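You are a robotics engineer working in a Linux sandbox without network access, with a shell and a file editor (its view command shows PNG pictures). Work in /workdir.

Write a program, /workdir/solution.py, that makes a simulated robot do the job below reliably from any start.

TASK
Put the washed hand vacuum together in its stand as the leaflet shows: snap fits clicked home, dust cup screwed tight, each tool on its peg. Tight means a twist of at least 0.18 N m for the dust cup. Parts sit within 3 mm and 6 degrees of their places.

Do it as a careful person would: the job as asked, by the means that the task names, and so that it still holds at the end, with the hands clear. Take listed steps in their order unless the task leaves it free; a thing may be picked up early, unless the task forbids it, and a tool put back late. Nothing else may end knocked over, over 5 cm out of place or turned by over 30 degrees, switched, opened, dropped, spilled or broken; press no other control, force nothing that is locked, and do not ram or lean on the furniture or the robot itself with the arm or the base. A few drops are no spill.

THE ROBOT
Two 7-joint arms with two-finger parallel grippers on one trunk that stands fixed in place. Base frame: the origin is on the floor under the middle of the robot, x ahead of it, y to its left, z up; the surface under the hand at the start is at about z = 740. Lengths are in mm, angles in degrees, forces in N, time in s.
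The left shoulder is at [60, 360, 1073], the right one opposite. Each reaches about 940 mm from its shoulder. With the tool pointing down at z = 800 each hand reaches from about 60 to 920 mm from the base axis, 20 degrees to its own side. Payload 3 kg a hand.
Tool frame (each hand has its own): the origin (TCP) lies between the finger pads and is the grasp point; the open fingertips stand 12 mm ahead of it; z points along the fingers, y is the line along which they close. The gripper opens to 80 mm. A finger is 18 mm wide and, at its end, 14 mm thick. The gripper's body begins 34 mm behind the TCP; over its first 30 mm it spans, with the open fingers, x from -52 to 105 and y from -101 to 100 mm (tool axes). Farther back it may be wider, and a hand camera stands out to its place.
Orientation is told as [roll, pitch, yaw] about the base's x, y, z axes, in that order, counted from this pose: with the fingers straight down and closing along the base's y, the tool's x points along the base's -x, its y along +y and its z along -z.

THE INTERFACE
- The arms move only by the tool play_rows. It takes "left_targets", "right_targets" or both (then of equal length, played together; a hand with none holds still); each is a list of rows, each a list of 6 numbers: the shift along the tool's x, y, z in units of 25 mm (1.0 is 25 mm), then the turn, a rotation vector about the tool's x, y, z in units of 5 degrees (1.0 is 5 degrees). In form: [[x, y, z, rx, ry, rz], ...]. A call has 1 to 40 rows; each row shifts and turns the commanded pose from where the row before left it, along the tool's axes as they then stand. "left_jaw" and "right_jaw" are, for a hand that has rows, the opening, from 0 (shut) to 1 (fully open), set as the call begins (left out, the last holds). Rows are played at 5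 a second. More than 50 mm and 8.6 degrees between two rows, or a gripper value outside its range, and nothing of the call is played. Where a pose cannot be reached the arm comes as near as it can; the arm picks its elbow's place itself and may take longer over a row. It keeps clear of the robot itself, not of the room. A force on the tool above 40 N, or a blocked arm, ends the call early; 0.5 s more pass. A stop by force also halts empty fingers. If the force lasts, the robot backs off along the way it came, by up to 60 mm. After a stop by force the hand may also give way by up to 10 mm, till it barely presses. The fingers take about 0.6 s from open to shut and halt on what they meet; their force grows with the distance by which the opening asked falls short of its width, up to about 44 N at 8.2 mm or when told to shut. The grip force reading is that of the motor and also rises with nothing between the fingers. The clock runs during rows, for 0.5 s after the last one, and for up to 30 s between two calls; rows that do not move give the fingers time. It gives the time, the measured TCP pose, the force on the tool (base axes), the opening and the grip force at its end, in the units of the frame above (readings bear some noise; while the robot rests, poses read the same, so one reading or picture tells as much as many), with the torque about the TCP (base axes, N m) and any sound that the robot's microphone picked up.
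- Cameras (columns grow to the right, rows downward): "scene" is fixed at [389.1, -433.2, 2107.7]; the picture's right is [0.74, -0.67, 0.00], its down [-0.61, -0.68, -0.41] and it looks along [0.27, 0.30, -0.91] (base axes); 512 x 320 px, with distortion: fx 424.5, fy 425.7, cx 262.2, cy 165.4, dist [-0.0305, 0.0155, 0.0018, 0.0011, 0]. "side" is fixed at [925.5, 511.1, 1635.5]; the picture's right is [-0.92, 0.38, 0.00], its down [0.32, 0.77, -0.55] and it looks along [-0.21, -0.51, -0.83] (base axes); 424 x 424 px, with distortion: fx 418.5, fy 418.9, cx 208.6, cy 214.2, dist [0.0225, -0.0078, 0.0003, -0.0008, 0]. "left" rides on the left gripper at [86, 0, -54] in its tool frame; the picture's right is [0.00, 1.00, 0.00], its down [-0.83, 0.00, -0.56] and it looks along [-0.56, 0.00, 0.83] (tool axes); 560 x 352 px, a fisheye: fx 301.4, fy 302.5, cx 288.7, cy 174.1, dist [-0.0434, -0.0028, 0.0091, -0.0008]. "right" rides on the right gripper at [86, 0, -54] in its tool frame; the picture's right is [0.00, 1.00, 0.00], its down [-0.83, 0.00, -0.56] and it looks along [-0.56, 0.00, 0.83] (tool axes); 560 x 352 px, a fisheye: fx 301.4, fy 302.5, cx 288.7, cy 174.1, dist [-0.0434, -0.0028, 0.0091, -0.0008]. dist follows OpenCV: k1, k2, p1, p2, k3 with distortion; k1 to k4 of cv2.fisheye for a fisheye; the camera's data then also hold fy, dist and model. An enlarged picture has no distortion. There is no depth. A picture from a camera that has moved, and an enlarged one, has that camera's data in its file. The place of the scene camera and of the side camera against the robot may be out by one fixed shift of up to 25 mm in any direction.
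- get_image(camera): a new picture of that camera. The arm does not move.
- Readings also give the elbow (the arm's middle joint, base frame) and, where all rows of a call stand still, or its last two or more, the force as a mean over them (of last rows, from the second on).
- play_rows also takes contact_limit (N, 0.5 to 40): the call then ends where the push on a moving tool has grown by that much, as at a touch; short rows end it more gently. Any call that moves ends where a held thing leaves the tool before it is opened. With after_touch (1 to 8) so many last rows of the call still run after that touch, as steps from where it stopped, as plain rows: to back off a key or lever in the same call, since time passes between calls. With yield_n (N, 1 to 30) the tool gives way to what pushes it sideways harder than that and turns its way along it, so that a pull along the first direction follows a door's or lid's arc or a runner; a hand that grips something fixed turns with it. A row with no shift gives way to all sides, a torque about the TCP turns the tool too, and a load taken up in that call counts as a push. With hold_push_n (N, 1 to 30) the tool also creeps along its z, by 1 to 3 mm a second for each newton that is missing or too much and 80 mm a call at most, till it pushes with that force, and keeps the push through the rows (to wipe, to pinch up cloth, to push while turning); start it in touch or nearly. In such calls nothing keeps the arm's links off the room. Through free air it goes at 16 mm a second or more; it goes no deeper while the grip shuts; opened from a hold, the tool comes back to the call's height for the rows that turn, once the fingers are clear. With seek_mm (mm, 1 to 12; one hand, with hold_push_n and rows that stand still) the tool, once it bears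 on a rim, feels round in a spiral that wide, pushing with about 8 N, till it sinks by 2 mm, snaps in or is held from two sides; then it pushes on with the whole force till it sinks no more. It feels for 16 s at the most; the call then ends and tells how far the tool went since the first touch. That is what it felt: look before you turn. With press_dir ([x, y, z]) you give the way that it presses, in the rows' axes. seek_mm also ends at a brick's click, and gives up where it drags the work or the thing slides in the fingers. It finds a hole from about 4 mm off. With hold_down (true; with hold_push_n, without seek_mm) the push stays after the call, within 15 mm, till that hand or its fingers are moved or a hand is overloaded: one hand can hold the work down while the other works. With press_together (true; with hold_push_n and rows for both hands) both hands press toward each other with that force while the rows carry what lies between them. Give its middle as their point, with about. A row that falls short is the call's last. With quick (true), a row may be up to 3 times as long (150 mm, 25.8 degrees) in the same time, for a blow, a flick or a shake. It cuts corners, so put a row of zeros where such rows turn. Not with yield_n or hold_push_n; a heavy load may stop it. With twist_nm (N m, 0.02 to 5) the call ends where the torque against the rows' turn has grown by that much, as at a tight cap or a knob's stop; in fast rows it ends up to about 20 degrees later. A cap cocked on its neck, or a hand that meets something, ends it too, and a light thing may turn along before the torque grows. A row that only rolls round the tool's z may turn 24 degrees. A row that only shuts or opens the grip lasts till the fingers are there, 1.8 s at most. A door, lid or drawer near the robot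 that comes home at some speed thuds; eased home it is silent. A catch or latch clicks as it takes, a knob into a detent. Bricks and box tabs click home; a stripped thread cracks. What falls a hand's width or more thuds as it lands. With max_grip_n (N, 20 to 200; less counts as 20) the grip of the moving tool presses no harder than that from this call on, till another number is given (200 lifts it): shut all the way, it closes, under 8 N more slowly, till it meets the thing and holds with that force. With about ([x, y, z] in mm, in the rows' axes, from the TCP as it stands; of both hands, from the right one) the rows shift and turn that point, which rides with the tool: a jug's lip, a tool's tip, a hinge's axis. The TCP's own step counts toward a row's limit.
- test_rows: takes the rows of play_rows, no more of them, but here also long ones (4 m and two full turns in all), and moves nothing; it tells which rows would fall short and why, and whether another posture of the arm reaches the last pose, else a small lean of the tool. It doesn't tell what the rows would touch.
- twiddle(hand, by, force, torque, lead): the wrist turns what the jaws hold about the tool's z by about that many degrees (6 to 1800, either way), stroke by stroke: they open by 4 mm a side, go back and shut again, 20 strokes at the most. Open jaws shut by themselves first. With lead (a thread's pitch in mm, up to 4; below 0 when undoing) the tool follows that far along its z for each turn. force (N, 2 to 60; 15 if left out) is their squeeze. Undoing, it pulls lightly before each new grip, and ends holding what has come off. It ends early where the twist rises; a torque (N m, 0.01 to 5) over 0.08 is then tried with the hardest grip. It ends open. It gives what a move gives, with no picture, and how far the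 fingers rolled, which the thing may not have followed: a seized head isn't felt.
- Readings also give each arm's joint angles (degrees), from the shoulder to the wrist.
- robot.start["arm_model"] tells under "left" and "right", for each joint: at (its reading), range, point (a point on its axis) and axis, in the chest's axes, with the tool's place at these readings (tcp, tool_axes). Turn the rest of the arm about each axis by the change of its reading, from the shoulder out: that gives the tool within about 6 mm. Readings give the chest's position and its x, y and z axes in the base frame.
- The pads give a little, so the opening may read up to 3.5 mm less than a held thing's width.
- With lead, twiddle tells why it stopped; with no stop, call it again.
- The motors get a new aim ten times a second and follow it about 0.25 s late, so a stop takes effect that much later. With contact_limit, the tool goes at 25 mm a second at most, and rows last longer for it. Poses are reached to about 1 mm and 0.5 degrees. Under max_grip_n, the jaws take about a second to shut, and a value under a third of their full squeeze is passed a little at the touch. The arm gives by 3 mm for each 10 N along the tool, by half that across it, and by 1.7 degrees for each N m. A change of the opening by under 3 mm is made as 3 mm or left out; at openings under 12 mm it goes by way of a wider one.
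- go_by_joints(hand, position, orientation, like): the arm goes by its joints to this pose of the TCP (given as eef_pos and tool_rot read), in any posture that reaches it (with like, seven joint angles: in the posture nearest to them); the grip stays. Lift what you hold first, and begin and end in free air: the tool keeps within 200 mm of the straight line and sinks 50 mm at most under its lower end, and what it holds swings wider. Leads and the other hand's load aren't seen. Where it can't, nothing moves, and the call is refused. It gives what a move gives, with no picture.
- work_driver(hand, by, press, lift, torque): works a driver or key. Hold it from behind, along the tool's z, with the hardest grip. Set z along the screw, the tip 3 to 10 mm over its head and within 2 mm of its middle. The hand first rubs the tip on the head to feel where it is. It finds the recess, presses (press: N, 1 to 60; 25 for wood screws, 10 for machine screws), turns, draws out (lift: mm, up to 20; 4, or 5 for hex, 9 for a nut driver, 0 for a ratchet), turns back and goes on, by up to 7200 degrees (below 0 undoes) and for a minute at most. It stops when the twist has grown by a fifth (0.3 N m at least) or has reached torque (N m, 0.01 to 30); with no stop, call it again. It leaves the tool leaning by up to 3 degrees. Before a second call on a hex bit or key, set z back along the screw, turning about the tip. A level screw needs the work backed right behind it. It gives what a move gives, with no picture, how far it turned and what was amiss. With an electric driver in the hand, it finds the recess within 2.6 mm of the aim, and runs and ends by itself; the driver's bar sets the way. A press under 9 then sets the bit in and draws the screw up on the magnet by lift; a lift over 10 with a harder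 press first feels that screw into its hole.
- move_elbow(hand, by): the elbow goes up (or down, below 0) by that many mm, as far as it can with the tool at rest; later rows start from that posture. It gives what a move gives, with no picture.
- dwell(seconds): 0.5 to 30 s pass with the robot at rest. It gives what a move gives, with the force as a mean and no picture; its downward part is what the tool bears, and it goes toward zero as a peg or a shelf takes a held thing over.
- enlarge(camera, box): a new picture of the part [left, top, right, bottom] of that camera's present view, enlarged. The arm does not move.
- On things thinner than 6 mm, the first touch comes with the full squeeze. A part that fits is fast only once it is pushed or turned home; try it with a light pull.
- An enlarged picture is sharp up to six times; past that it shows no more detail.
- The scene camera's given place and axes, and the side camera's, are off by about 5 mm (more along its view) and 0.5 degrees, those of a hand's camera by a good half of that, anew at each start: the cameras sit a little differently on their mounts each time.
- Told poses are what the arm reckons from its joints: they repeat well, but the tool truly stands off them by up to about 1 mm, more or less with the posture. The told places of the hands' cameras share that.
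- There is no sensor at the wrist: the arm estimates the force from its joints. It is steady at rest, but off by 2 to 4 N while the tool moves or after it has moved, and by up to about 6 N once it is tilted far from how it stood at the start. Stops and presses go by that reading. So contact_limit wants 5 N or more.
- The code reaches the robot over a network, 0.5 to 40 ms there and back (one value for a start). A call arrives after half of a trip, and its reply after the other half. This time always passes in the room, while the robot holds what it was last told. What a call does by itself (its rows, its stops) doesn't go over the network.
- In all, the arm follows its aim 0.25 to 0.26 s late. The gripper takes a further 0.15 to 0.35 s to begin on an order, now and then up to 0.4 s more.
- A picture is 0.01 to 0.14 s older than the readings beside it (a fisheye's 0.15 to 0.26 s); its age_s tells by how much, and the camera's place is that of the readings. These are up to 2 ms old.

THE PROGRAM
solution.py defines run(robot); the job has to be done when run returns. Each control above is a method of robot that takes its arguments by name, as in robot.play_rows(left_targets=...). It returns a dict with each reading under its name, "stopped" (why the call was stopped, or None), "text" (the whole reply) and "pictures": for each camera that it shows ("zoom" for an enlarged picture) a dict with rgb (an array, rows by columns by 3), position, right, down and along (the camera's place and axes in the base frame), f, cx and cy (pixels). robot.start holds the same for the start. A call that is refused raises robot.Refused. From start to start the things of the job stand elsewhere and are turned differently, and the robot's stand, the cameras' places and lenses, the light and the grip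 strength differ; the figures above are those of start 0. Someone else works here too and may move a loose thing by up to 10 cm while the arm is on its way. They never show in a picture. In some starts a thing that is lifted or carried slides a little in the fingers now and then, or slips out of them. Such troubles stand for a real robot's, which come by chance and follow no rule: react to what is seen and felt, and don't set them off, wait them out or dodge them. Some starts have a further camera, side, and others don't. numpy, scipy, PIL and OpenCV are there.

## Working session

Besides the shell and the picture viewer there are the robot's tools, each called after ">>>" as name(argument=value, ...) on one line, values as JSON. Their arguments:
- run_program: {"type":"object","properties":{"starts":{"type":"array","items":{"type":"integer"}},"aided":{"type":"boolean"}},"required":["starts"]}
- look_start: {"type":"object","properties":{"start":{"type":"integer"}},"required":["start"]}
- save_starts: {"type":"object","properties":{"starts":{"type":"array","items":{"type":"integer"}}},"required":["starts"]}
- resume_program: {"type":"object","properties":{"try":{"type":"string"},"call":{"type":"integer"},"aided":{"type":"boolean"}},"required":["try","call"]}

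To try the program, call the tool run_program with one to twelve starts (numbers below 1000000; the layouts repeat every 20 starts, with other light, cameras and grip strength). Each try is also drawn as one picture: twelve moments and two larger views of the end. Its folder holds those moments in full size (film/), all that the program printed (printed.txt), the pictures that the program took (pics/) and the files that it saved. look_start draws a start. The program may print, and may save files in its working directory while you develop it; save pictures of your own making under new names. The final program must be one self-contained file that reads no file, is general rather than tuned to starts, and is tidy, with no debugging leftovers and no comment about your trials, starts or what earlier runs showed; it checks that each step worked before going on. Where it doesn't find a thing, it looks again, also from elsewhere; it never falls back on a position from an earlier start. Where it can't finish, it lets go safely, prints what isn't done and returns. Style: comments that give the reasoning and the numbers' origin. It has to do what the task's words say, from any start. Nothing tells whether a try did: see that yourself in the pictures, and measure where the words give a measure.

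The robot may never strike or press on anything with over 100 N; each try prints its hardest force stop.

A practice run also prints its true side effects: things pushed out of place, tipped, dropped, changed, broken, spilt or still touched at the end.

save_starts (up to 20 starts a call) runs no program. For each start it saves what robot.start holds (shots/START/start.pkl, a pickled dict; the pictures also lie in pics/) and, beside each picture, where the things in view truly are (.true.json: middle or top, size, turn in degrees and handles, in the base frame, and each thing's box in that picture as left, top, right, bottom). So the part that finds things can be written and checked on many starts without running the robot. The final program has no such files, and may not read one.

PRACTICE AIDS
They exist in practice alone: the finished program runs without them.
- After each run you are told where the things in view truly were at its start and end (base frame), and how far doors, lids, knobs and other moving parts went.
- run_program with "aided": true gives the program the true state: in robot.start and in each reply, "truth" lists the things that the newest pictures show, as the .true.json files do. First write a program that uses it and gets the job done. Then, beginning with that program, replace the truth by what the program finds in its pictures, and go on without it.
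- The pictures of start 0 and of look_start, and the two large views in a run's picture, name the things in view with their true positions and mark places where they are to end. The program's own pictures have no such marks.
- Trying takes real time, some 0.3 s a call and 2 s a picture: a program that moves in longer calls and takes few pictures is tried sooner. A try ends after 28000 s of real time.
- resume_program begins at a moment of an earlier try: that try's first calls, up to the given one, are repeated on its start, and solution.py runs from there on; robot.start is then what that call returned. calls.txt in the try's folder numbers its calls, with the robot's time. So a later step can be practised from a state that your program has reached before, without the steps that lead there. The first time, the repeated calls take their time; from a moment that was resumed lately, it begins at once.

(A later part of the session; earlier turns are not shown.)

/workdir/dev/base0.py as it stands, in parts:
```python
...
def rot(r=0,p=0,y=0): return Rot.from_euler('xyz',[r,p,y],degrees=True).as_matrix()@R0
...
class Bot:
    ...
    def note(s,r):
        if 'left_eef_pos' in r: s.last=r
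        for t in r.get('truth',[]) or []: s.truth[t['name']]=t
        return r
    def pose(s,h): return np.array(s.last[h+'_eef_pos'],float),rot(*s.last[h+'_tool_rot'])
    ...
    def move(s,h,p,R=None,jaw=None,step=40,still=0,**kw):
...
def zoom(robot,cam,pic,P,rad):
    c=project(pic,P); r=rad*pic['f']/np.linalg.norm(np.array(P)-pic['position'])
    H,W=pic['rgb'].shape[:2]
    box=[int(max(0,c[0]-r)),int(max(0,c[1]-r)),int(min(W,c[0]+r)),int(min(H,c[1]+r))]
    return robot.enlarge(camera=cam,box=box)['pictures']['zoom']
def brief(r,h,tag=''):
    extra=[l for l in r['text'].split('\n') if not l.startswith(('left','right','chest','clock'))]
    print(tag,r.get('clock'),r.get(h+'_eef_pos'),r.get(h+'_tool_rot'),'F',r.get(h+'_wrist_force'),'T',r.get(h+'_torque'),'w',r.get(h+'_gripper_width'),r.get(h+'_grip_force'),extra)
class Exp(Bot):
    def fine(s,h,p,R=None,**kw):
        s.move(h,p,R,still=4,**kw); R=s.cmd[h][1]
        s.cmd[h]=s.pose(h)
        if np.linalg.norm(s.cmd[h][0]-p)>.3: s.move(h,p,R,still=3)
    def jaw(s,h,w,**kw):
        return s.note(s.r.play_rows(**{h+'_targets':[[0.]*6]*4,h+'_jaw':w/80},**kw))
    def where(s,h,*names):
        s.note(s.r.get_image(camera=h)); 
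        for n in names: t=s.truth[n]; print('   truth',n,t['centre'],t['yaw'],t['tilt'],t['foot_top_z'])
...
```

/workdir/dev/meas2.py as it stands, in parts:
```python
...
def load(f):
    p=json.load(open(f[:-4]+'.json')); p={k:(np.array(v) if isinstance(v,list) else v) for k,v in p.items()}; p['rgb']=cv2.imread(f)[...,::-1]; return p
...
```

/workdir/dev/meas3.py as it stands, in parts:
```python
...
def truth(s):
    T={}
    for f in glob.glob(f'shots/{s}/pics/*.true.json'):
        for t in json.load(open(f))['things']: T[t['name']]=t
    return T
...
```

View /workdir/start0/pics/000_side.png

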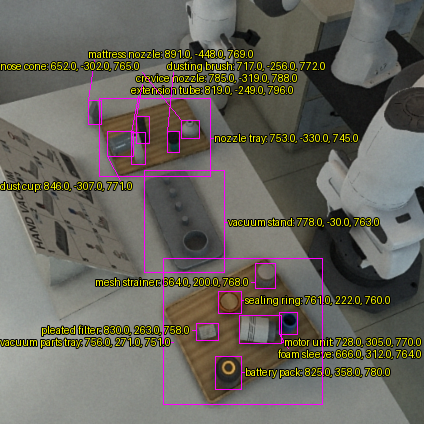

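```bash
cd /workdir; ls v | head -80; ls runs/007_start9; cat solution.py | head -60; cat last.sh; cat dev/mont.py; python -c "
import json,glob
for f in glob.glob('shots/9/pics/*scene*.true.json'):
    d=json.load(open(f)); 
    for t in (d if isinstance(d,list) else d.get('things',d)): print(t)
"
```

```text
a.png
b.png
calls.txt
film
film.png
pics
printed.txt
solution.py
import numpy as np, cv2, math, os, sys, time
from scipy.spatial.transform import Rotation as Rot
R0=np.diag([-1.,1.,-1.])
def rot(r=0,p=0,y=0): return Rot.from_euler('xyz',[r,p,y],degrees=True).as_matrix()@R0
def rpy(R): return Rot.from_matrix(R@R0).as_euler('xyz',degrees=True)
class Bot:
    def __init__(s,robot):
        s.r=robot; s.last=robot.start; s.cmd={}
        s.truth={}
        s.note(robot.start)
        for h in('left','right'): s.cmd[h]=s.pose(h)
    def note(s,r):
        if 'left_eef_pos' in r: s.last=r
        for t in r.get('truth',[]) or []: s.truth[t['name']]=t
        return r
    def pose(s,h): return np.array(s.last[h+'_eef_pos'],float),rot(*s.last[h+'_tool_rot'])
    def rows(s,h,p,R,step=40,dstep=7.5,frm=None):
        p0,Ra=frm or s.cmd[h]
        p=np.array(p,float)
        rv=Rot.from_matrix(Ra.T@R).as_rotvec()
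        n=max(1,math.ceil(np.linalg.norm(p-p0)/step),math.ceil(np.degrees(np.linalg.norm(rv))/dstep))
        out=[]; Rc=Ra
        for i in range(n):
            out.append([*(Rc.T@(p-p0)/n/25),*(np.degrees(rv)/n/5)])
            Rc=Rc@Rot.from_rotvec(rv/n).as_matrix()
        return [[float(x) for x in r] for r in out]
    def move(s,h,p,R=None,jaw=None,step=40,still=0,**kw):
        if R is None: R=s.cmd[h][1]
        rows=s.rows(h,p,R,step)+[[0.]*6]*still
        for i in range(0,len(rows),40):
            a={h+'_targets':rows[i:i+40],**kw}
            if jaw is not None: a[h+'_jaw']=jaw
            r=s.note(s.r.play_rows(**a))
            if r['stopped']: break
        s.cmd[h]=(np.array(p,float),R)
        if r['stopped']: s.cmd[h]=s.pose(h)
        return r
    def show(s,h,tag=''):
        l=s.last
        print(tag,l['clock'],l[h+'_eef_pos'],l[h+'_tool_rot'],'F',l[h+'_wrist_force'],'T',l[h+'_torque'],'w',l[h+'_gripper_width'],l[h+'_grip_force'],'q',l[h+'_joint angles'],l['stopped'])
def project(pic,P):
    P=np.asarray(P,float); d=P-np.asarray(pic['position'])
    x,y,z=d@pic['right'],d@pic['down'],d@pic['along']
    if pic.get('model')=='fisheye':
        r=np.hypot(x,y)+1e-9; t=np.arctan2(r,z); k=pic['dist']; t2=t*t
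        s=t*(1+t2*(k[0]+t2*(k[1]+t2*(k[2]+t2*k[3]))))/r
        return np.stack([pic['f']*x*s+pic['cx'],pic['fy']*y*s+pic['cy']],-1)
    x,y=x/z,y/z
    if 'dist' in pic:
        k1,k2,p1,p2,k3=pic['dist']; r2=x*x+y*y; s=1+r2*(k1+r2*(k2+r2*k3))
        x,y=x*s+2*p1*x*y+p2*(r2+2*x*x),y*s+p1*(r2+2*y*y)+2*p2*x*y
    return np.stack([pic['f']*x+pic['cx'],pic.get('fy',pic['f'])*y+pic['cy']],-1)
def zoom(robot,cam,pic,P,rad):
    c=project(pic,P); r=rad*pic['f']/np.linalg.norm(np.array(P)-pic['position'])
    H,W=pic['rgb'].shape[:2]
    box=[int(max(0,c[0]-r)),int(max(0,c[1]-r)),int(min(W,c[0]+r)),int(min(H,c[1]+r))]
    return robot.enlarge(camera=cam,box=box)['pictures']['zoom']
def brief(r,h,tag=''):
    extra=[l for l in r['text'].split('\n') if not l.startswith(('left','right','chest','clock'))]
    print(tag,r.get('clock'),r.get(h+'_eef_pos'),r.get(h+'_tool_rot'),'F',r.get(h+'_wrist_force'),'T',r.get(h+'_torque'),'w',r.get(h+'_gripper_width'),r.get(h+'_grip_force'),extra)
ls -d runs/* | tail -${1:-1}
import sys, cv2, numpy as np
def mont(files,out,cols=2,scale=1.0,gain=1.0,label=True):
    ims=[]
    for f in files:
        im=cv2.imread(f) if isinstance(f,str) else f
        im=np.clip(im.astype(np.float32)*gain,0,255).astype(np.uint8)
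        if scale!=1: im=cv2.resize(im,None,fx=scale,fy=scale,interpolation=cv2.INTER_CUBIC if scale>1 else cv2.INTER_AREA)
        if label and isinstance(f,str): cv2.putText(im,'/'.join(f.split('/')[-3::2]),(3,12),0,0.4,(0,255,255),1)
        ims.append(im)
    h=max(i.shape[0] for i in ims); w=max(i.shape[1] for i in ims)
    rows=(len(ims)+cols-1)//cols
    M=np.zeros((rows*h,cols*w,3),np.uint8)
    for k,i in enumerate(ims): M[k//cols*h:k//cols*h+i.shape[0],k%cols*w:k%cols*w+i.shape[1]]=i
    cv2.imwrite(out,M)
if __name__=='__main__':
    mont(sys.argv[5:],sys.argv[1],int(sys.argv[2]),float(sys.argv[3]),float(sys.argv[4]))
{'name': 'battery pack', 'centre': [753.0, 224.0, 780.0], 'size': [49.0, 49.0, 68.0], 'yaw': -95.0, 'tilt': 0, 'foot_top_z': [746.0, 814.0], 'box': [199, 76, 215, 96]}
{'name': 'sealing ring', 'centre': [660.0, 132.0, 760.0], 'size': [49.0, 49.0, 5.0], 'yaw': -95.0, 'tilt': 0, 'foot_top_z': [758.0, 763.0], 'box': [207, 113, 220, 126]}
{'name': 'foam sleeve', 'centre': [580.0, 255.0, 764.0], 'size': [33.0, 33.0, 36.0], 'yaw': 1.0, 'tilt': 0, 'foot_top_z': [746.0, 782.0], 'box': [167, 112, 178, 126]}
{'name': 'mesh strainer', 'centre': [741.0, 94.0, 768.0], 'size': [39.0, 39.0, 45.0], 'yaw': -128.0, 'tilt': 0, 'foot_top_z': [746.0, 791.0], 'box': [229, 100, 240, 115]}
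{'name': 'extension tube', 'centre': [630.0, -443.0, 796.0], 'size': [25.0, 25.0, 100.0], 'yaw': -173.0, 'tilt': 0, 'foot_top_z': [746.0, 846.0], 'box': [345, 203, 357, 217]}
{'name': 'crevice nozzle', 'centre': [605.0, -345.0, 788.0], 'size': [25.0, 25.0, 85.0], 'yaw': -176.0, 'tilt': 0, 'foot_top_z': [746.0, 831.0], 'box': [317, 198, 324, 207]}
{'name': 'dusting brush', 'centre': [576.0, -460.0, 772.0], 'size': [33.0, 33.0, 52.0], 'yaw': 41.0, 'tilt': 0, 'foot_top_z': [746.0, 798.0], 'box': [341, 221, 353, 233]}
{'name': 'mattress nozzle', 'centre': [679.0, -407.0, 775.0], 'size': [25.0, 55.0, 58.0], 'yaw': -30.0, 'tilt': 0, 'foot_top_z': [746.0, 804.0], 'box': [342, 183, 355, 199]}
{'name': 'motor unit', 'centre': [669.0, 232.0, 787.0], 'size': [49.0, 49.0, 82.0], 'yaw': -95.0, 'tilt': 0, 'foot_top_z': [746.0, 828.0], 'box': [184, 92, 200, 112]}
{'name': 'pleated filter', 'centre': [740.0, 171.0, 758.0], 'size': [25.0, 25.0, 40.0], 'yaw': -101.0, 'tilt': 90, 'foot_top_z': [746.0, 771.0], 'box': [212, 92, 224, 104]}
{'name': 'dust cup', 'centre': [746.0, -368.0, 782.0], 'size': [49.0, 49.0, 72.0], 'yaw': -87.0, 'tilt': 0, 'foot_top_z': [746.0, 818.0], 'box': [340, 160, 356, 181]}
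{'name': 'nose cone', 'centre': [767.0, -435.0, 765.0], 'size': [49.0, 49.0, 38.0], 'yaw': -81.0, 'tilt': 0, 'foot_top_z': [746.0, 784.0], 'box': [358, 171, 374, 186]}
{'name': 'vacuum parts tray', 'centre': [664.0, 182.0, 751.0], 'size': [220.0, 270.0, 22.0], 'yaw': -95.0, 'tilt': 0, 'foot_top_z': [740.0, 762.0], 'box': [158, 74, 249, 157]}
{'name': 'nozzle tray', 'centre': [664.0, -423.0, 745.0], 'size': [220.0, 270.0, 10.0], 'yaw': -87.0, 'tilt': 0, 'foot_top_z': [740.0, 750.0], 'box': [302, 154, 393, 252]}
{'name': 'vacuum stand', 'centre': [678.0, -130.0, 763.0], 'size': [280.0, 120.0, 46.0], 'yaw': -90.0, 'tilt': 0, 'foot_top_z': [740.0, 786.0], 'box': [237, 122, 291, 152]}
```

```bash
cd /workdir; cat dev/base0.py > solution.py; cat >> solution.py <<'E'
def snap(robot,h,P,rad,name):
    pic=robot.get_image(camera=h)['pictures'][h]
    z=zoom(robot,h,pic,P,rad); cv2.imwrite(name+'.png',z['rgb'][...,::-1])
def run(robot):
    b=Exp(robot); h='left'
    b.move(h,[678,-35,960]); b.move(h,[660,132,960],rot(0,0,0),jaw=60/80)
    b.where(h,'sealing ring'); c=np.array(b.truth['sealing ring']['centre'])
    p=np.array([c[0],c[1],767.])
    b.fine(h,p+[0,0,40]); b.fine(h,p)
    brief(b.jaw(h,47),h,'47')
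    snap(robot,h,c,45,'a')
    brief(b.move(h,p+[0,0,40],step=10,still=3),h,'lift'); b.where(h,'sealing ring')
    snap(robot,h,c+[0,0,40],45,'b')
    if b.truth['sealing ring']['centre'][2]<770:
        b.move(h,p,jaw=60/80,still=3); brief(b.jaw(h,45.5),h,'45.5')
        brief(b.move(h,p+[0,0,40],step=10,still=3),h,'lift'); b.where(h,'sealing ring')
        snap(robot,h,c+[0,0,40],45,'b')
    r=b.move(h,[*p[:2],940],step=25); r=b.move(h,[678,-35,940],step=25); brief(r,h); b.where(h,'sealing ring','motor unit')
    b.fine(h,[678,-35,915]); b.where(h,'sealing ring'); snap(robot,h,[678,-35,900],45,'c')
    for z in (902,897,893,890,887):
        r=b.move(h,[678,-35,z],step=3,still=3,contact_limit=8); brief(r,h,z); b.where(h,'sealing ring')
        if r['stopped']: break
    snap(robot,h,[678,-35,885],45,'d')
    brief(b.jaw(h,60),h,'open'); b.where(h,'sealing ring')
    b.move(h,[678,-35,950],still=3); b.where(h,'sealing ring'); snap(robot,h,[678,-35,885],45,'e')
E
```

```text
(no output)
```

>>> resume_program(try="007_start9", call=53, aided=true)

```text
start 9: the program ran to its end; ended at 109 s after 40 calls; force stops 0; side effects: none; picture: runs/009_start9/film.png
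truly, at the start (base frame, mm): battery pack middle [753.0, 224.0, 780.0], turned -95.0 degrees; sealing ring middle [660.0, 132.0, 760.0], turned -95.0 degrees; foam sleeve middle [580.0, 255.0, 764.0], turned 1.0 degrees; mesh strainer middle [741.0, 94.0, 768.0], turned -128.0 degrees; extension tube middle [630.0, -443.0, 796.0], turned -173.0 degrees; crevice nozzle middle [605.0, -345.0, 788.0], turned -176.0 degrees; dusting brush middle [576.0, -460.0, 772.0], turned 41.0 degrees; mattress nozzle middle [679.0, -407.0, 775.0], turned -30.0 degrees; motor unit middle [669.0, 232.0, 787.0], turned -95.0 degrees; pleated filter middle [740.0, 171.0, 758.0], turned -101.0 degrees; dust cup middle [746.0, -368.0, 782.0], turned -87.0 degrees; nose cone middle [767.0, -435.0, 765.0], turned -81.0 degrees; vacuum parts tray middle [664.0, 182.0, 751.0], turned -95.0 degrees; nozzle tray middle [664.0, -423.0, 745.0], turned -87.0 degrees; vacuum stand middle [678.0, -130.0, 763.0], turned -90.0 degrees
truly, at the end (base frame, mm): battery pack middle [678.0, -35.0, 794.0], turned -95.0 degrees; sealing ring middle [678.0, -35.0, 876.0], turned -96.0 degrees; foam sleeve middle [580.0, 255.0, 764.0], turned 1.0 degrees; mesh strainer middle [741.0, 94.0, 768.0], turned -128.0 degrees; extension tube middle [630.0, -443.0, 796.0], turned -173.0 degrees; crevice nozzle middle [605.0, -345.0, 788.0], turned -176.0 degrees; dusting brush middle [576.0, -460.0, 772.0], turned 41.0 degrees; mattress nozzle middle [679.0, -407.0, 775.0], turned -30.0 degrees; motor unit middle [678.0, -35.0, 859.0], turned -95.0 degrees; pleated filter middle [743.0, 170.0, 759.0], turned -14.0 degrees; dust cup middle [746.0, -368.0, 782.0], turned -87.0 degrees; nose cone middle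 [767.0, -435.0, 765.0], turned -81.0 degrees; vacuum stand middle [678.0, -130.0, 763.0], turned -90.0 degrees; vacuum leaflet middle [939.0, -117.0, 873.0], turned -90.0 degrees; vacuum parts tray middle [664.0, 182.0, 751.0], turned -95.0 degrees; nozzle tray middle [664.0, -423.0, 745.0], turned -87.0 degrees
   truth sealing ring [660.0, 132.0, 760.0] -95.0 0 [758.0, 763.0]
47 89.3 [660.6, 131.9, 767.0] [0.3, -0.3, 0.2] F [0.3, -0.7, 0.2] T [0.12, 0.15, 0.04] w 48.4 8.8 []
lift 90.1 [660.7, 131.9, 786.6] [0.3, -0.4, 0.2] F [-0.2, -0.2, -0.3] T [0.16, 0.0, -0.05] w 45.6 0.2 ['stopped in row 3 (left hand): the held thing left the tool; the commanded pose is now the measured one']
   truth sealing ring [660.0, 132.0, 774.0] -95.0 0 [771.0, 776.0]
 94.1 [679.0, -35.4, 940.1] [0.5, -0.3, 0.3] F [-0.8, 0.5, 0.2] T [-0.07, -0.09, 0.13] w 45.6 0.5 []
   truth sealing ring [678.0, -36.0, 927.0] -95.0 0 [924.0, 930.0]
   truth motor unit [678.0, -35.0, 859.0] -95.0 0 [818.0, 900.0]
   truth sealing ring [677.0, -35.0, 902.0] -95.0 0 [899.0, 904.0]
902 99.7 [678.4, -35.2, 902.1] [0.3, -0.3, 0.2] F [-1.2, 0.7, 0.8] T [0.02, -0.1, 0.04] w 47.5 30.0 []
   truth sealing ring [677.0, -36.0, 889.0] -95.0 0 [886.0, 892.0]
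897 101.2 [678.9, -35.3, 896.8] [0.3, -0.3, 0.2] F [0.0, 1.0, 1.6] T [0.0, -0.13, -0.04] w 47.5 30.0 []
   truth sealing ring [678.0, -35.0, 884.0] -96.0 5 [879.0, 888.0]
893 102.8 [678.7, -35.0, 893.3] [0.3, -0.3, 0.2] F [0.2, 1.3, 2.0] T [-0.09, -0.18, -0.05] w 47.5 30.5 []
   truth sealing ring [678.0, -35.0, 880.0] -96.0 5 [876.0, 885.0]
890 104.1 [678.8, -35.2, 890.0] [0.3, -0.3, 0.2] F [-0.1, 1.1, 1.8] T [0.03, -0.14, -0.03] w 47.5 30.1 []
   truth sealing ring [678.0, -35.0, 877.0] -96.0 3 [873.0, 881.0]
887 105.5 [679.1, -35.0, 888.6] [0.4, -0.4, 0.2] F [-0.4, 0.8, 5.0] T [0.15, -0.13, 0.02] w 47.5 30.4 []
   truth sealing ring [678.0, -35.0, 876.0] -96.0 0 [873.0, 878.0]
open 107.1 [678.1, -35.5, 887.6] [0.4, -0.4, 0.2] F [-0.4, 0.3, 2.0] T [0.06, -0.13, 0.03] w 60.5 0.0 []
   truth sealing ring [678.0, -35.0, 876.0] -96.0 0 [873.0, 878.0]
   truth sealing ring [678.0, -35.0, 876.0] -96.0 0 [873.0, 878.0]
```

```bash
cd /workdir; d=runs/009_start9; python dev/mont.py v/a.png 3 0.8 1.2 $d/a.png $d/b.png $d/c.png $d/d.png $d/e.png; cat $d/calls.txt | tail -3; grep -o "pleated filter[^;]*" runs/007_start9/printed.txt | head
```

```text
91 108.7 s get_image
92 108.7 s get_image
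93 108.7 s enlarge
```

View /workdir/v/a.png

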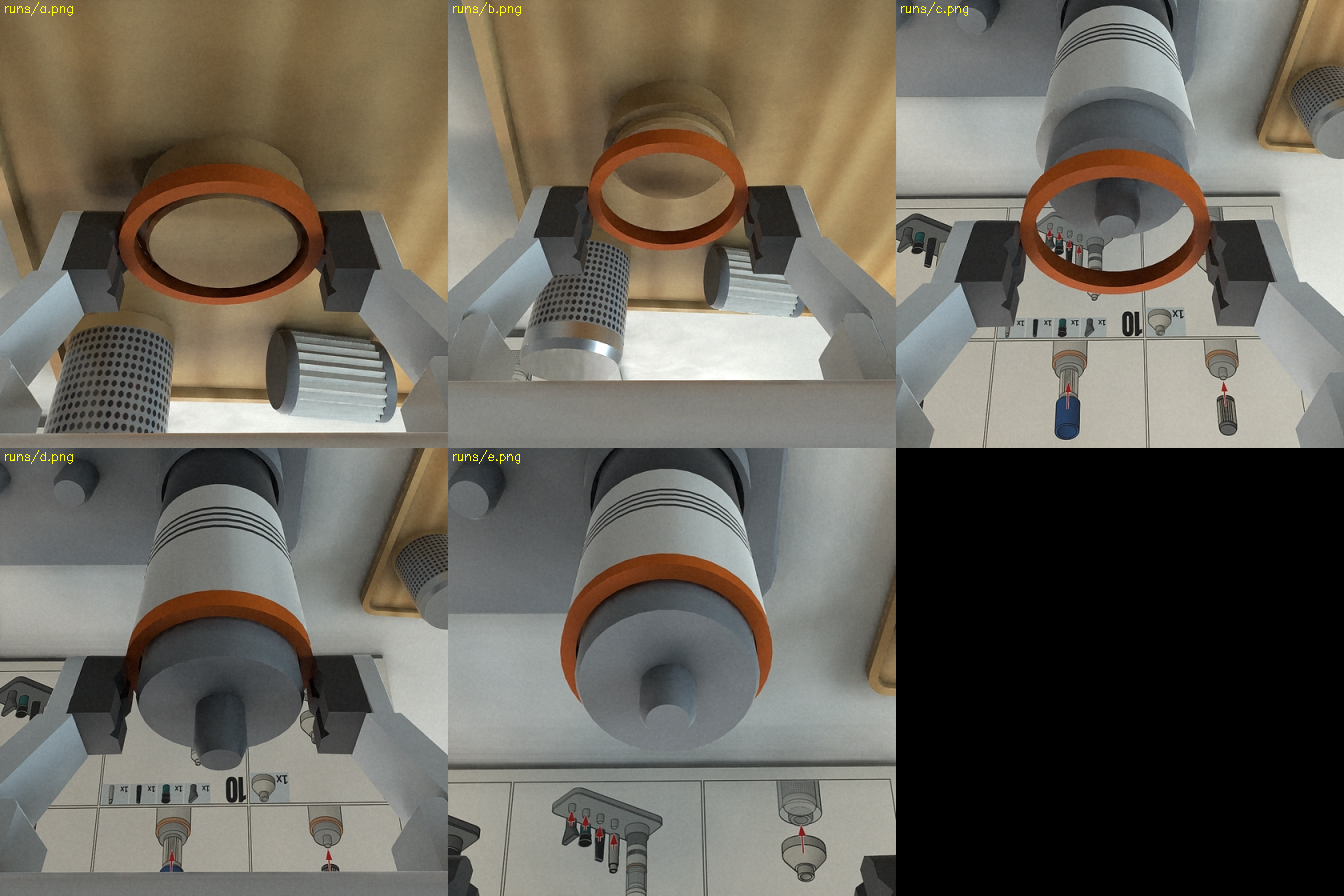

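```bash
cd /workdir; cat dev/base0.py > solution.py; cat >> solution.py <<'E'
def run(robot):
    b=Exp(robot); h='left'
    b.move(h,[678,-35,960]); b.move(h,[660,132,960],rot(0,0,0),jaw=60/80)
    b.where(h,'sealing ring','pleated filter'); c=np.array(b.truth['sealing ring']['centre'])
    b.fine(h,[c[0],c[1],800])
    for z,w in ((763.5,48),(763.5,47),(763.5,45),(761,47),(767,48)):
        print('=====',z,w)
        p=np.array([c[0],c[1],z]); b.fine(h,p)
        brief(b.jaw(h,w),h,w)
        for dz in (2,4,7,25):
            r=b.move(h,p+[0,0,dz],step=2 if dz<10 else 6,still=2); brief(r,h,dz); b.where(h,'sealing ring')
        off=b.pose(h)[0][2]-sum(b.truth['sealing ring']['foot_top_z'])/2; print('ring at pad z',off)
        b.move(h,[c[0],c[1],761.5+min(off,14)],step=5,still=2,contact_limit=8)
        b.jaw(h,60); b.where(h,'sealing ring','pleated filter')
E
```

```text
(no output)
```

>>> resume_program(try="007_start9", call=53, aided=true)

```text
start 9: the program ran to its end; ended at 147 s after 74 calls; force stops 0; side effects: none; picture: runs/010_start9/film.png
truly, at the start (base frame, mm): battery pack middle [753.0, 224.0, 780.0], turned -95.0 degrees; sealing ring middle [660.0, 132.0, 760.0], turned -95.0 degrees; foam sleeve middle [580.0, 255.0, 764.0], turned 1.0 degrees; mesh strainer middle [741.0, 94.0, 768.0], turned -128.0 degrees; extension tube middle [630.0, -443.0, 796.0], turned -173.0 degrees; crevice nozzle middle [605.0, -345.0, 788.0], turned -176.0 degrees; dusting brush middle [576.0, -460.0, 772.0], turned 41.0 degrees; mattress nozzle middle [679.0, -407.0, 775.0], turned -30.0 degrees; motor unit middle [669.0, 232.0, 787.0], turned -95.0 degrees; pleated filter middle [740.0, 171.0, 758.0], turned -101.0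 degrees; dust cup middle [746.0, -368.0, 782.0], turned -87.0 degrees; nose cone middle [767.0, -435.0, 765.0], turned -81.0 degrees; vacuum parts tray middle [664.0, 182.0, 751.0], turned -95.0 degrees; nozzle tray middle [664.0, -423.0, 745.0], turned -87.0 degrees; vacuum stand middle [678.0, -130.0, 763.0], turned -90.0 degrees
truly, at the end (base frame, mm): battery pack middle [678.0, -35.0, 794.0], turned -95.0 degrees; sealing ring middle [659.0, 132.0, 760.0], turned -105.0 degrees; foam sleeve middle [581.0, 255.0, 764.0], turned 1.0 degrees; mesh strainer middle [740.0, 94.0, 768.0], turned -128.0 degrees; extension tube middle [630.0, -443.0, 796.0], turned -173.0 degrees; crevice nozzle middle [605.0, -345.0, 788.0], turned -176.0 degrees; dusting brush middle [576.0, -460.0, 772.0], turned 41.0 degrees; mattress nozzle middle [679.0, -407.0, 775.0], turned -30.0 degrees; motor unit middle [678.0, -35.0, 859.0], turned -95.0 degrees; pleated filter middle [742.0, 170.0, 759.0], turned -15.0 degrees; dust cup middle [746.0, -368.0, 782.0], turned -87.0 degrees; nose cone middle [767.0, -435.0, 765.0], turned -81.0 degrees; vacuum parts tray middle [664.0, 181.0, 751.0], turned -95.0 degrees; vacuum stand middle [678.0, -130.0, 763.0], turned -90.0 degrees; nozzle tray middle [664.0, -423.0, 745.0], turned -87.0 degrees; vacuum leaflet middle [939.0, -117.0, 873.0], turned -90.0 degrees
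] F [-0.7, 1.3, 0.7] T [0.02, -0.07, -0.06] w 47.0 9.5 []
   truth sealing ring [659.0, 132.0, 761.0] -104.0 0 [758.0, 763.0]
25 119.1 [660.1, 131.9, 783.4] [0.3, 0.2, 0.0] F [-1.1, 0.4, 0.5] T [0.05, -0.17, 0.04] w 44.0 0.1 ['stopped in row 3 (left hand): the held thing left the tool; the commanded pose is now the measured one']
   truth sealing ring [659.0, 132.0, 760.0] -104.0 0 [758.0, 763.0]
ring at pad z 22.899999999999977
   truth sealing ring [659.0, 132.0, 760.0] -105.0 0 [758.0, 763.0]
   truth pleated filter [742.0, 170.0, 759.0] -15.0 90 [744.0, 773.0]
===== 761 47
47 125.3 [660.0, 132.0, 761.2] [0.3, 0.2, 0.1] F [-0.6, -1.2, 1.2] T [0.18, -0.05, 0.06] w 47.3 0.8 []
2 126.4 [659.8, 132.1, 762.3] [0.3, 0.2, 0.0] F [-0.5, -1.5, 1.4] T [0.22, -0.04, 0.02] w 47.3 1.3 []
   truth sealing ring [659.0, 132.0, 762.0] -105.0 0 [759.0, 764.0]
4 127.5 [659.9, 132.0, 764.8] [0.3, 0.2, 0.0] F [-0.6, -1.6, 0.7] T [0.26, -0.06, 0.0] w 47.3 0.2 []
   truth sealing ring [659.0, 132.0, 764.0] -105.0 0 [762.0, 767.0]
7 128.9 [660.2, 132.0, 767.7] [0.3, 0.2, 0.0] F [-0.5, -1.6, 0.3] T [0.32, -0.04, 0.03] w 47.3 0.8 []
   truth sealing ring [659.0, 132.0, 767.0] -105.0 0 [765.0, 770.0]
25 130.4 [660.1, 132.0, 785.3] [0.3, 0.2, 0.0] F [-0.1, -0.6, -0.3] T [0.17, -0.1, -0.09] w 47.3 1.0 []
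   truth sealing ring [659.0, 132.0, 785.0] -105.0 0 [782.0, 787.0]
ring at pad z 0.7999999999999545
   truth sealing ring [659.0, 132.0, 760.0] -105.0 0 [758.0, 763.0]
   truth pleated filter [742.0, 170.0, 759.0] -15.0 90 [744.0, 773.0]
===== 767 48
48 138.7 [660.0, 131.9, 766.7] [0.3, 0.2, 0.0] F [0.1, 0.0, 1.1] T [0.02, -0.06, -0.04] w 48.3 0.0 []
2 139.8 [660.1, 132.1, 769.0] [0.3, 0.2, 0.0] F [-0.1, -0.1, 1.3] T [0.01, -0.03, 0.0] w 48.3 0.1 []
   truth sealing ring [659.0, 132.0, 760.0] -105.0 0 [758.0, 763.0]
4 141.0 [660.3, 131.9, 771.0] [0.3, 0.2, 0.0] F [-0.1, -0.1, 1.4] T [0.02, 0.09, -0.01] w 48.3 0.0 []
   truth sealing ring [659.0, 132.0, 760.0] -105.0 0 [758.0, 763.0]
7 142.3 [660.1, 131.9, 773.7] [0.3, 0.2, 0.0] F [0.1, -0.1, 1.4] T [0.1, 0.06, 0.01] w 48.3 0.0 []
   truth sealing ring [659.0, 132.0, 760.0] -105.0 0 [758.0, 763.0]
25 143.9 [660.3, 132.0, 792.1] [0.3, 0.2, 0.0] F [-0.4, 0.1, 2.2] T [0.01, -0.04, 0.1] w 48.3 0.0 []
   truth sealing ring [659.0, 132.0, 760.0] -105.0 0 [758.0, 763.0]
ring at pad z 31.600000000000023
   truth sealing ring [659.0, 132.0, 760.0] -105.0 0 [758.0, 763.0]
   truth pleated filter [742.0, 170.0, 759.0] -15.0 90 [744.0, 773.0]
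```

```bash
cd /workdir; head -48 runs/010_start9/printed.txt | cut -c1-210
```

```text
   truth sealing ring [660.0, 132.0, 760.0] -95.0 0 [758.0, 763.0]
   truth pleated filter [743.0, 170.0, 758.0] -14.0 90 [744.0, 773.0]
===== 763.5 48
48 87.3 [660.3, 131.5, 763.3] [0.2, 0.2, 0.0] F [-1.1, -0.3, 1.0] T [0.07, 0.01, 0.0] w 47.7 27.9 ['stopped in row 3 (left hand): the held thing left the tool; the commanded pose is now the measured one']
2 88.9 [660.2, 131.6, 765.1] [0.2, 0.2, 0.0] F [-1.2, -0.1, 0.9] T [0.0, 0.0, 0.0] w 48.5 0.2 []
   truth sealing ring [660.0, 131.0, 760.0] -96.0 0 [758.0, 763.0]
4 90.5 [660.4, 131.6, 766.8] [0.2, 0.1, 0.0] F [-1.1, 0.1, 1.9] T [0.0, 0.02, 0.03] w 47.9 28.8 []
   truth sealing ring [660.0, 131.0, 761.0] -96.0 0 [759.0, 764.0]
7 92.4 [660.3, 131.4, 770.6] [0.1, 0.1, 0.0] F [-1.0, -0.3, 1.7] T [0.01, 0.0, 0.05] w 48.3 0.6 []
   truth sealing ring [660.0, 131.0, 760.0] -97.0 0 [758.0, 763.0]
25 93.9 [660.3, 131.5, 787.6] [0.1, 0.1, 0.0] F [-0.5, -1.1, 0.5] T [0.19, -0.02, 0.02] w 48.0 0.1 []
   truth sealing ring [660.0, 131.0, 760.0] -99.0 0 [758.0, 763.0]
ring at pad z 27.100000000000023
   truth sealing ring [660.0, 131.0, 760.0] -99.0 0 [758.0, 763.0]
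   truth pleated filter [742.0, 170.0, 759.0] -15.0 90 [744.0, 773.0]
===== 763.5 47
47 101.8 [660.4, 131.6, 763.4] [0.1, 0.1, 0.0] F [-1.4, 1.2, 1.9] T [0.01, -0.13, -0.01] w 48.2 3.7 []
2 102.9 [660.3, 131.6, 765.4] [0.1, 0.1, 0.0] F [-1.6, 1.4, 1.2] T [-0.07, -0.21, 0.07] w 48.0 3.5 []
   truth sealing ring [660.0, 131.0, 761.0] -99.0 0 [758.0, 763.0]
4 104.0 [660.5, 131.7, 767.5] [0.1, 0.1, 0.0] F [-1.6, 1.7, 0.7] T [-0.18, -0.14, 0.09] w 48.0 3.1 []
   truth sealing ring [660.0, 131.0, 761.0] -99.0 0 [759.0, 764.0]
7 105.4 [660.1, 131.7, 769.6] [0.1, 0.1, 0.0] F [-1.3, 0.8, 0.5] T [-0.11, -0.13, 0.14] w 47.9 3.4 []
   truth sealing ring [660.0, 132.0, 761.0] -99.0 0 [759.0, 764.0]
25 106.5 [660.4, 131.8, 788.1] [0.1, 0.1, 0.0] F [-0.4, 1.3, 0.5] T [-0.13, 0.11, 0.09] w 47.2 0.8 ['stopped in row 4 (left hand): the held thing left the tool; the commanded pose is now the measured one']
   truth sealing ring [660.0, 132.0, 775.0] -99.0 0 [773.0, 778.0]
ring at pad z 12.600000000000023
   truth sealing ring [659.0, 131.0, 760.0] -103.0 0 [758.0, 763.0]
   truth pleated filter [742.0, 170.0, 759.0] -15.0 90 [744.0, 773.0]
===== 763.5 45
45 114.5 [660.2, 131.9, 762.8] [0.3, 0.2, 0.1] F [-0.7, 0.4, 0.8] T [0.13, -0.02, 0.09] w 47.2 11.9 []
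2 115.4 [660.2, 131.7, 765.0] [0.3, 0.2, 0.1] F [-1.2, 0.4, 0.4] T [0.05, -0.06, 0.07] w 45.3 6.2 ['stopped in row 3 (left hand): the held thing left the tool; the commanded pose is now the measured one']
   truth sealing ring [659.0, 132.0, 762.0] -104.0 1 [758.0, 765.0]
4 116.2 [660.3, 131.7, 767.2] [0.3, 0.2, 0.1] F [-1.0, 1.0, 0.4] T [0.0, -0.07, 0.01] w 44.5 2.9 ['stopped in row 3 (left hand): the held thing left the tool; the commanded pose is now the measured one']
   truth sealing ring [659.0, 132.0, 762.0] -104.0 1 [759.0, 765.0]
7 118.3 [660.0, 132.0, 770.4] [0.3, 0.2, 0.1] F [-0.7, 1.3, 0.7] T [0.02, -0.07, -0.06] w 47.0 9.5 []
   truth sealing ring [659.0, 132.0, 761.0] -104.0 0 [758.0, 763.0]
25 119.1 [660.1, 131.9, 783.4] [0.3, 0.2, 0.0] F [-1.1, 0.4, 0.5] T [0.05, -0.17, 0.04] w 44.0 0.1 ['stopped in row 3 (left hand): the held thing left the tool; the commanded pose is now the measured one']
   truth sealing ring [659.0, 132.0, 760.0] -104.0 0 [758.0, 763.0]
ring at pad z 22.899999999999977
   truth sealing ring [659.0, 132.0, 760.0] -105.0 0 [758.0, 763.0]
   truth pleated filter [742.0, 170.0, 759.0] -15.0 90 [744.0, 773.0]
===== 761 47
47 125.3 [660.0, 132.0, 761.2] [0.3, 0.2, 0.1] F [-0.6, -1.2, 1.2] T [0.18, -0.05, 0.06] w 47.3 0.8 []
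2 126.4 [659.8, 132.1, 762.3] [0.3, 0.2, 0.0] F [-0.5, -1.5, 1.4] T [0.22, -0.04, 0.02] w 47.3 1.3 []
   truth sealing ring [659.0, 132.0, 762.0] -105.0 0 [759.0, 764.0]
4 127.5 [659.9, 132.0, 764.8] [0.3, 0.2, 0.0] F [-0.6, -1.6, 0.7] T [0.26, -0.06, 0.0] w 47.3 0.2 []
   truth sealing ring [659.0, 132.0, 764.0] -105.0 0 [762.0, 767.0]
7 128.9 [660.2, 132.0, 767.7] [0.3, 0.2, 0.0] F [-0.5, -1.6, 0.3] T [0.32, -0.04, 0.03] w 47.3 0.8 []
```

```bash
cd /workdir; cat dev/base0.py > solution.py; cat >> solution.py <<'E'
def run(robot):
    b=Exp(robot); h='left'
    b.move(h,[678,-35,960]); b.move(h,[660,132,960],rot(0,0,0),jaw=58/80)
    b.where(h,'sealing ring'); c=np.array(b.truth['sealing ring']['centre'])
    b.fine(h,[c[0],c[1],800])
    for z,w,dy in [(z,w,dy) for w in (47,46) for z in (759.3,760.5,762) for dy in (0,.8,-.8)]:
        p=np.array([c[0],c[1]+dy,z]); b.fine(h,p)
        r=b.jaw(h,w); s='%.1f %.1f %.1f | at %s shut %.1f %.1f F %s'%(z,w,dy,r[h+'_eef_pos'],r[h+'_gripper_width'],r[h+'_grip_force'],r[h+'_wrist_force'])
        for i in range(4):
            r=b.move(h,p+[0,0,20],step=3,still=2)
            if not r['stopped']: break
        b.note(robot.get_image(camera=h)); t=b.truth['sealing ring']
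        off=b.pose(h)[0][2]-sum(t['foot_top_z'])/2; print(s,'| stops',i,'w %.1f %.1f'%(r[h+'_gripper_width'],r[h+'_grip_force']),'pad z %.1f'%off,t['centre'],t['tilt'])
        if off<16: b.move(h,[c[0],c[1],762+off],step=5,still=2,contact_limit=8)
        b.jaw(h,58)
E
```

```text
(no output)
```

>>> resume_program(try="007_start9", call=53, aided=true)

```text
start 9: the program ran to its end; ended at 260 s after 134 calls; force stops 0; side effects: none; picture: runs/011_start9/film.png
truly, at the start (base frame, mm): battery pack middle [753.0, 224.0, 780.0], turned -95.0 degrees; sealing ring middle [660.0, 132.0, 760.0], turned -95.0 degrees; foam sleeve middle [580.0, 255.0, 764.0], turned 1.0 degrees; mesh strainer middle [741.0, 94.0, 768.0], turned -128.0 degrees; extension tube middle [630.0, -443.0, 796.0], turned -173.0 degrees; crevice nozzle middle [605.0, -345.0, 788.0], turned -176.0 degrees; dusting brush middle [576.0, -460.0, 772.0], turned 41.0 degrees; mattress nozzle middle [679.0, -407.0, 775.0], turned -30.0 degrees; motor unit middle [669.0, 232.0, 787.0], turned -95.0 degrees; pleated filter middle [740.0, 171.0, 758.0], turned -101.0 degrees; dust cup middle [746.0, -368.0, 782.0], turned -87.0 degrees; nose cone middle [767.0, -435.0, 765.0], turned -81.0 degrees; vacuum parts tray middle [664.0, 182.0, 751.0], turned -95.0 degrees; nozzle tray middle [664.0, -423.0, 745.0], turned -87.0 degrees; vacuum stand middle [678.0, -130.0, 763.0], turned -90.0 degrees
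truly, at the end (base frame, mm): battery pack middle [678.0, -35.0, 794.0], turned -95.0 degrees; sealing ring middle [660.0, 130.0, 760.0], turned -104.0 degrees; foam sleeve middle [580.0, 255.0, 764.0], turned 1.0 degrees; mesh strainer middle [739.0, 93.0, 768.0], turned -128.0 degrees; extension tube middle [630.0, -443.0, 796.0], turned -173.0 degrees; crevice nozzle middle [605.0, -345.0, 788.0], turned -176.0 degrees; dusting brush middle [576.0, -460.0, 772.0], turned 41.0 degrees; mattress nozzle middle [679.0, -407.0, 775.0], turned -30.0 degrees; motor unit middle [678.0, -35.0, 859.0], turned -95.0 degrees; pleated filter middle [742.0, 171.0, 759.0], turned -15.0 degrees; dust cup middle [746.0, -368.0, 782.0], turned -87.0 degrees; nose cone middle [767.0, -435.0, 765.0], turned -81.0 degrees; vacuum parts tray middle [663.0, 180.0, 751.0], turned -95.0 degrees; vacuum stand middle [678.0, -130.0, 763.0], turned -90.0 degrees; nozzle tray middle [664.0, -423.0, 745.0], turned -87.0 degrees; vacuum leaflet middle [939.0, -117.0, 873.0], turned -90.0 degrees
   truth sealing ring [660.0, 132.0, 760.0] -95.0 0 [758.0, 763.0]
759.3 47.0 0.0 | at [660.4, 132.4, 759.1] shut 48.4 9.2 F [0.0, -0.8, 2.4] | stops 1 w 45.4 0.1 pad z 18.7 [659.0, 132.0, 760.0] 0
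759.3 47.0 0.8 | at [660.5, 133.3, 759.3] shut 48.6 9.3 F [0.1, -0.6, 1.0] | stops 1 w 45.5 0.1 pad z 18.6 [658.0, 132.0, 760.0] 0
759.3 47.0 -0.8 | at [659.8, 130.9, 759.2] shut 48.6 5.8 F [-0.3, -0.4, 2.7] | stops 1 w 46.5 0.0 pad z 18.6 [660.0, 131.0, 760.0] 0
760.5 47.0 0.0 | at [659.8, 132.0, 760.6] shut 48.2 5.5 F [-1.0, 0.1, 1.8] | stops 1 w 46.8 0.5 pad z 7.3 [660.0, 132.0, 773.0] 3
760.5 47.0 0.8 | at [660.8, 132.5, 760.5] shut 48.2 3.7 F [-0.8, 0.1, 0.6] | stops 1 w 46.9 0.1 pad z 19.8 [659.0, 133.0, 760.0] 5
760.5 47.0 -0.8 | at [659.5, 131.6, 760.9] shut 48.6 5.2 F [-0.1, 0.9, 1.1] | stops 1 w 47.1 0.2 pad z 4.9 [660.0, 131.0, 776.0] 5
762.0 47.0 0.0 | at [660.6, 132.0, 761.9] shut 48.2 6.2 F [-0.4, -0.7, 1.6] | stops 1 w 46.8 0.2 pad z 21.7 [660.0, 131.0, 760.0] 0
762.0 47.0 0.8 | at [660.9, 132.5, 761.7] shut 47.3 2.0 F [-1.7, 0.5, 0.8] | stops 0 w 46.8 0.4 pad z 9.7 [658.0, 132.0, 772.0] 0
762.0 47.0 -0.8 | at [660.2, 131.3, 762.0] shut 47.3 0.2 F [0.0, 0.8, 0.8] | stops 0 w 47.3 0.3 pad z 1.4 [659.0, 131.0, 781.0] 0
759.3 46.0 0.0 | at [659.7, 132.1, 759.6] shut 47.2 6.1 F [-0.7, -0.3, 2.1] | stops 1 w 46.1 2.6 pad z 7.0 [659.0, 132.0, 773.0] 0
759.3 46.0 0.8 | at [659.9, 133.0, 759.2] shut 47.2 6.7 F [-1.7, -0.5, 1.6] | stops 1 w 45.6 0.0 pad z 18.9 [659.0, 133.0, 760.0] 0
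759.3 46.0 -0.8 | at [659.9, 131.3, 759.5] shut 47.2 4.1 F [-0.6, -1.1, 1.5] | stops 1 w 46.8 3.5 pad z 4.6 [659.0, 131.0, 775.0] 0
760.5 46.0 0.0 | at [660.0, 132.3, 760.3] shut 47.2 6.4 F [-1.2, 0.5, 1.0] | stops 1 w 45.8 0.1 pad z 19.4 [659.0, 132.0, 760.0] 0
760.5 46.0 0.8 | at [660.3, 133.0, 760.3] shut 47.2 4.4 F [-0.4, -0.3, 0.7] | stops 0 w 46.3 1.3 pad z 3.0 [659.0, 133.0, 777.0] 0
760.5 46.0 -0.8 | at [659.7, 131.9, 760.5] shut 47.2 6.1 F [-0.1, -0.2, 1.1] | stops 1 w 45.5 1.5 pad z 9.4 [660.0, 131.0, 772.0] 0
762.0 46.0 0.0 | at [660.1, 132.0, 762.1] shut 47.2 3.8 F [-0.2, 0.4, 1.3] | stops 1 w 46.9 2.6 pad z 7.4 [660.0, 132.0, 775.0] 0
762.0 46.0 0.8 | at [659.9, 132.8, 761.9] shut 47.4 9.0 F [-0.5, -1.1, 1.2] | stops 1 w 44.4 0.1 pad z 22.0 [660.0, 133.0, 760.0] 1
762.0 46.0 -0.8 | at [660.3, 130.7, 762.0] shut 47.2 5.9 F [0.0, -0.3, 0.0] | stops 1 w 45.5 0.1 pad z 21.5 [660.0, 130.0, 760.0] 0
```

```bash
cd /workdir; cat dev/base0.py > solution.py; cat >> solution.py <<'E'
def snap(robot,h,P,rad,name):
    pic=robot.get_image(camera=h)['pictures'][h]
    z=zoom(robot,h,pic,P,rad); cv2.imwrite(name+'.png',z['rgb'][...,::-1])
def run(robot):
    b=Exp(robot); h='left'
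    b.move(h,[678,-35,960]); b.move(h,[660,132,960],rot(0,0,0),jaw=58/80)
    b.where(h,'sealing ring'); c=np.array(b.truth['sealing ring']['centre'])
    b.fine(h,[c[0],c[1],800])
    def tr(w,n=3):
        b.jaw(h,56); r=b.jaw(h,w); o=[(r[h+'_gripper_width'],r[h+'_grip_force'])]
        for i in range(n): r=robot.dwell(seconds=.5); o.append((r[h+'_gripper_width'],r[h+'_grip_force']))
        print(w,o,r[h+'_wrist_force'])
    for w in (48,47,46): tr(w,1)
    b.jaw(h,58)
    for z in (768,761):
      print('z',z); b.fine(h,[c[0],c[1],z]); b.fine(h,[c[0],c[1],z])
      for w in (49,48.5,48,47.5,47,46.5,46,45,43): 
        tr(w)
        if z==768 and w in(49,47,43): snap(robot,h,c,32,'w%d'%w)
      b.jaw(h,58)
E
```

```text
(no output)
```

>>> resume_program(try="007_start9", call=53, aided=true)

```text
start 9: the program ran to its end; ended at 230 s after 121 calls; force stops 0; side effects: none; picture: runs/012_start9/film.png
truly, at the start (base frame, mm): battery pack middle [753.0, 224.0, 780.0], turned -95.0 degrees; sealing ring middle [660.0, 132.0, 760.0], turned -95.0 degrees; foam sleeve middle [580.0, 255.0, 764.0], turned 1.0 degrees; mesh strainer middle [741.0, 94.0, 768.0], turned -128.0 degrees; extension tube middle [630.0, -443.0, 796.0], turned -173.0 degrees; crevice nozzle middle [605.0, -345.0, 788.0], turned -176.0 degrees; dusting brush middle [576.0, -460.0, 772.0], turned 41.0 degrees; mattress nozzle middle [679.0, -407.0, 775.0], turned -30.0 degrees; motor unit middle [669.0, 232.0, 787.0], turned -95.0 degrees; pleated filter middle [740.0, 171.0, 758.0], turned -101.0 degrees; dust cup middle [746.0, -368.0, 782.0], turned -87.0 degrees; nose cone middle [767.0, -435.0, 765.0], turned -81.0 degrees; vacuum parts tray middle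 [664.0, 182.0, 751.0], turned -95.0 degrees; nozzle tray middle [664.0, -423.0, 745.0], turned -87.0 degrees; vacuum stand middle [678.0, -130.0, 763.0], turned -90.0 degrees
truly, at the end (base frame, mm): battery pack middle [678.0, -35.0, 794.0], turned -95.0 degrees; sealing ring middle [660.0, 132.0, 760.0], turned -95.0 degrees; foam sleeve middle [580.0, 255.0, 764.0], turned 1.0 degrees; mesh strainer middle [741.0, 94.0, 768.0], turned -128.0 degrees; extension tube middle [630.0, -443.0, 796.0], turned -173.0 degrees; crevice nozzle middle [605.0, -345.0, 788.0], turned -176.0 degrees; dusting brush middle [576.0, -460.0, 772.0], turned 41.0 degrees; mattress nozzle middle [679.0, -407.0, 775.0], turned -30.0 degrees; motor unit middle [678.0, -35.0, 859.0], turned -95.0 degrees; pleated filter middle [743.0, 170.0, 758.0], turned -14.0 degrees; dust cup middle [746.0, -368.0, 782.0], turned -87.0 degrees; nose cone middle [767.0, -435.0, 765.0], turned -81.0 degrees; vacuum parts tray middle [664.0, 182.0, 751.0], turned -95.0 degrees; vacuum stand middle [678.0, -130.0, 763.0], turned -90.0 degrees; nozzle tray middle [664.0, -423.0, 745.0], turned -87.0 degrees; vacuum leaflet middle [939.0, -117.0, 873.0], turned -90.0 degrees
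   truth sealing ring [660.0, 132.0, 760.0] -95.0 0 [758.0, 763.0]
48 [(48.3, 0.1), (48.3, 0.0)] [-0.5, -0.7, 2.2]
47 [(47.3, 0.1), (47.3, 0.1)] [-0.6, -0.9, 2.3]
46 [(46.3, 0.0), (46.3, 0.0)] [-0.7, -1.0, 2.4]
z 768
49 [(49.3, 0.1), (49.3, 0.1), (49.3, 0.0), (49.3, 0.1)] [-1.8, -1.0, 0.7]
48.5 [(48.8, 1.6), (48.8, 2.0), (48.8, 1.4), (48.8, 1.6)] [-1.9, -1.0, 0.7]
48 [(48.7, 2.4), (48.7, 2.5), (48.7, 2.7), (48.7, 3.2)] [-1.9, -0.8, 0.6]
47.5 [(48.6, 6.2), (48.6, 6.6), (48.6, 6.0), (48.6, 6.2)] [-1.7, -1.0, 0.7]
47 [(48.6, 6.1), (48.6, 6.3), (48.6, 6.0), (48.6, 6.3)] [-1.7, -0.9, 0.6]
46.5 [(48.5, 9.0), (48.5, 8.9), (48.5, 8.8), (48.4, 8.7)] [-1.8, -1.0, 0.6]
46 [(48.4, 11.7), (48.4, 11.5), (48.4, 11.9), (48.4, 11.4)] [-1.6, -1.2, 0.6]
45 [(48.3, 14.5), (48.3, 14.7), (48.3, 15.1), (48.3, 15.2)] [-1.7, -1.1, 0.6]
43 [(48.0, 26.4), (48.0, 26.2), (48.0, 26.4), (48.0, 26.1)] [-1.8, -1.2, 0.6]
z 761
49 [(49.0, 0.0), (49.0, 0.0), (49.0, 0.0), (49.0, 0.0)] [-0.8, -1.9, 1.9]
48.5 [(48.7, 2.4), (48.7, 2.2), (48.7, 2.2), (48.7, 2.2)] [-0.8, -1.9, 2.0]
48 [(48.6, 3.1), (48.6, 3.0), (48.6, 3.0), (48.6, 3.2)] [-0.8, -2.0, 2.0]
47.5 [(48.6, 4.2), (48.6, 3.5), (48.6, 3.8), (48.6, 3.5)] [-0.7, -2.0, 2.1]
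47 [(48.5, 5.2), (48.5, 6.0), (48.5, 5.9), (48.5, 5.5)] [-0.9, -1.9, 1.9]
46.5 [(48.4, 9.2), (48.4, 9.0), (48.4, 8.4), (48.4, 8.7)] [-0.8, -2.1, 1.8]
46 [(48.3, 11.4), (48.3, 11.3), (48.3, 11.8), (48.3, 11.7)] [-0.8, -1.8, 2.3]
45 [(48.2, 14.6), (48.2, 14.5), (48.2, 14.6), (48.2, 14.3)] [-0.9, -2.0, 2.1]
43 [(47.9, 23.3), (47.9, 23.8), (47.9, 22.8), (47.9, 23.1)] [-0.8, -2.1, 2.0]
```

```bash
cd /workdir; d=$(./last.sh); python dev/mont.py v/a.png 3 0.9 1.3 $d/w49.png $d/w47.png $d/w43.png
```

```text
bash: ./last.sh: Permission denied
[ WARN:0@0.012] global loadsave.cpp:275 findDecoder imread_('/w49.png'): can't open/read file: check file path/integrity
Traceback (most recent call last):
  File "/workdir/dev/mont.py", line 16, in <module>
    mont(sys.argv[5:],sys.argv[1],int(sys.argv[2]),float(sys.argv[3]),float(sys.argv[4]))
    ~~~~^^^^^^^^^^^^^^^^^^^^^^^^^^^^^^^^^^^^^^^^^^^^^^^^^^^^^^^^^^^^^^^^^^^^^^^^^^^^^^^^^
  File "/workdir/dev/mont.py", line 6, in mont
    im=np.clip(im.astype(np.float32)*gain,0,255).astype(np.uint8)
               ^^^^^^^^^
AttributeError: 'NoneType' object has no attribute 'astype'
```

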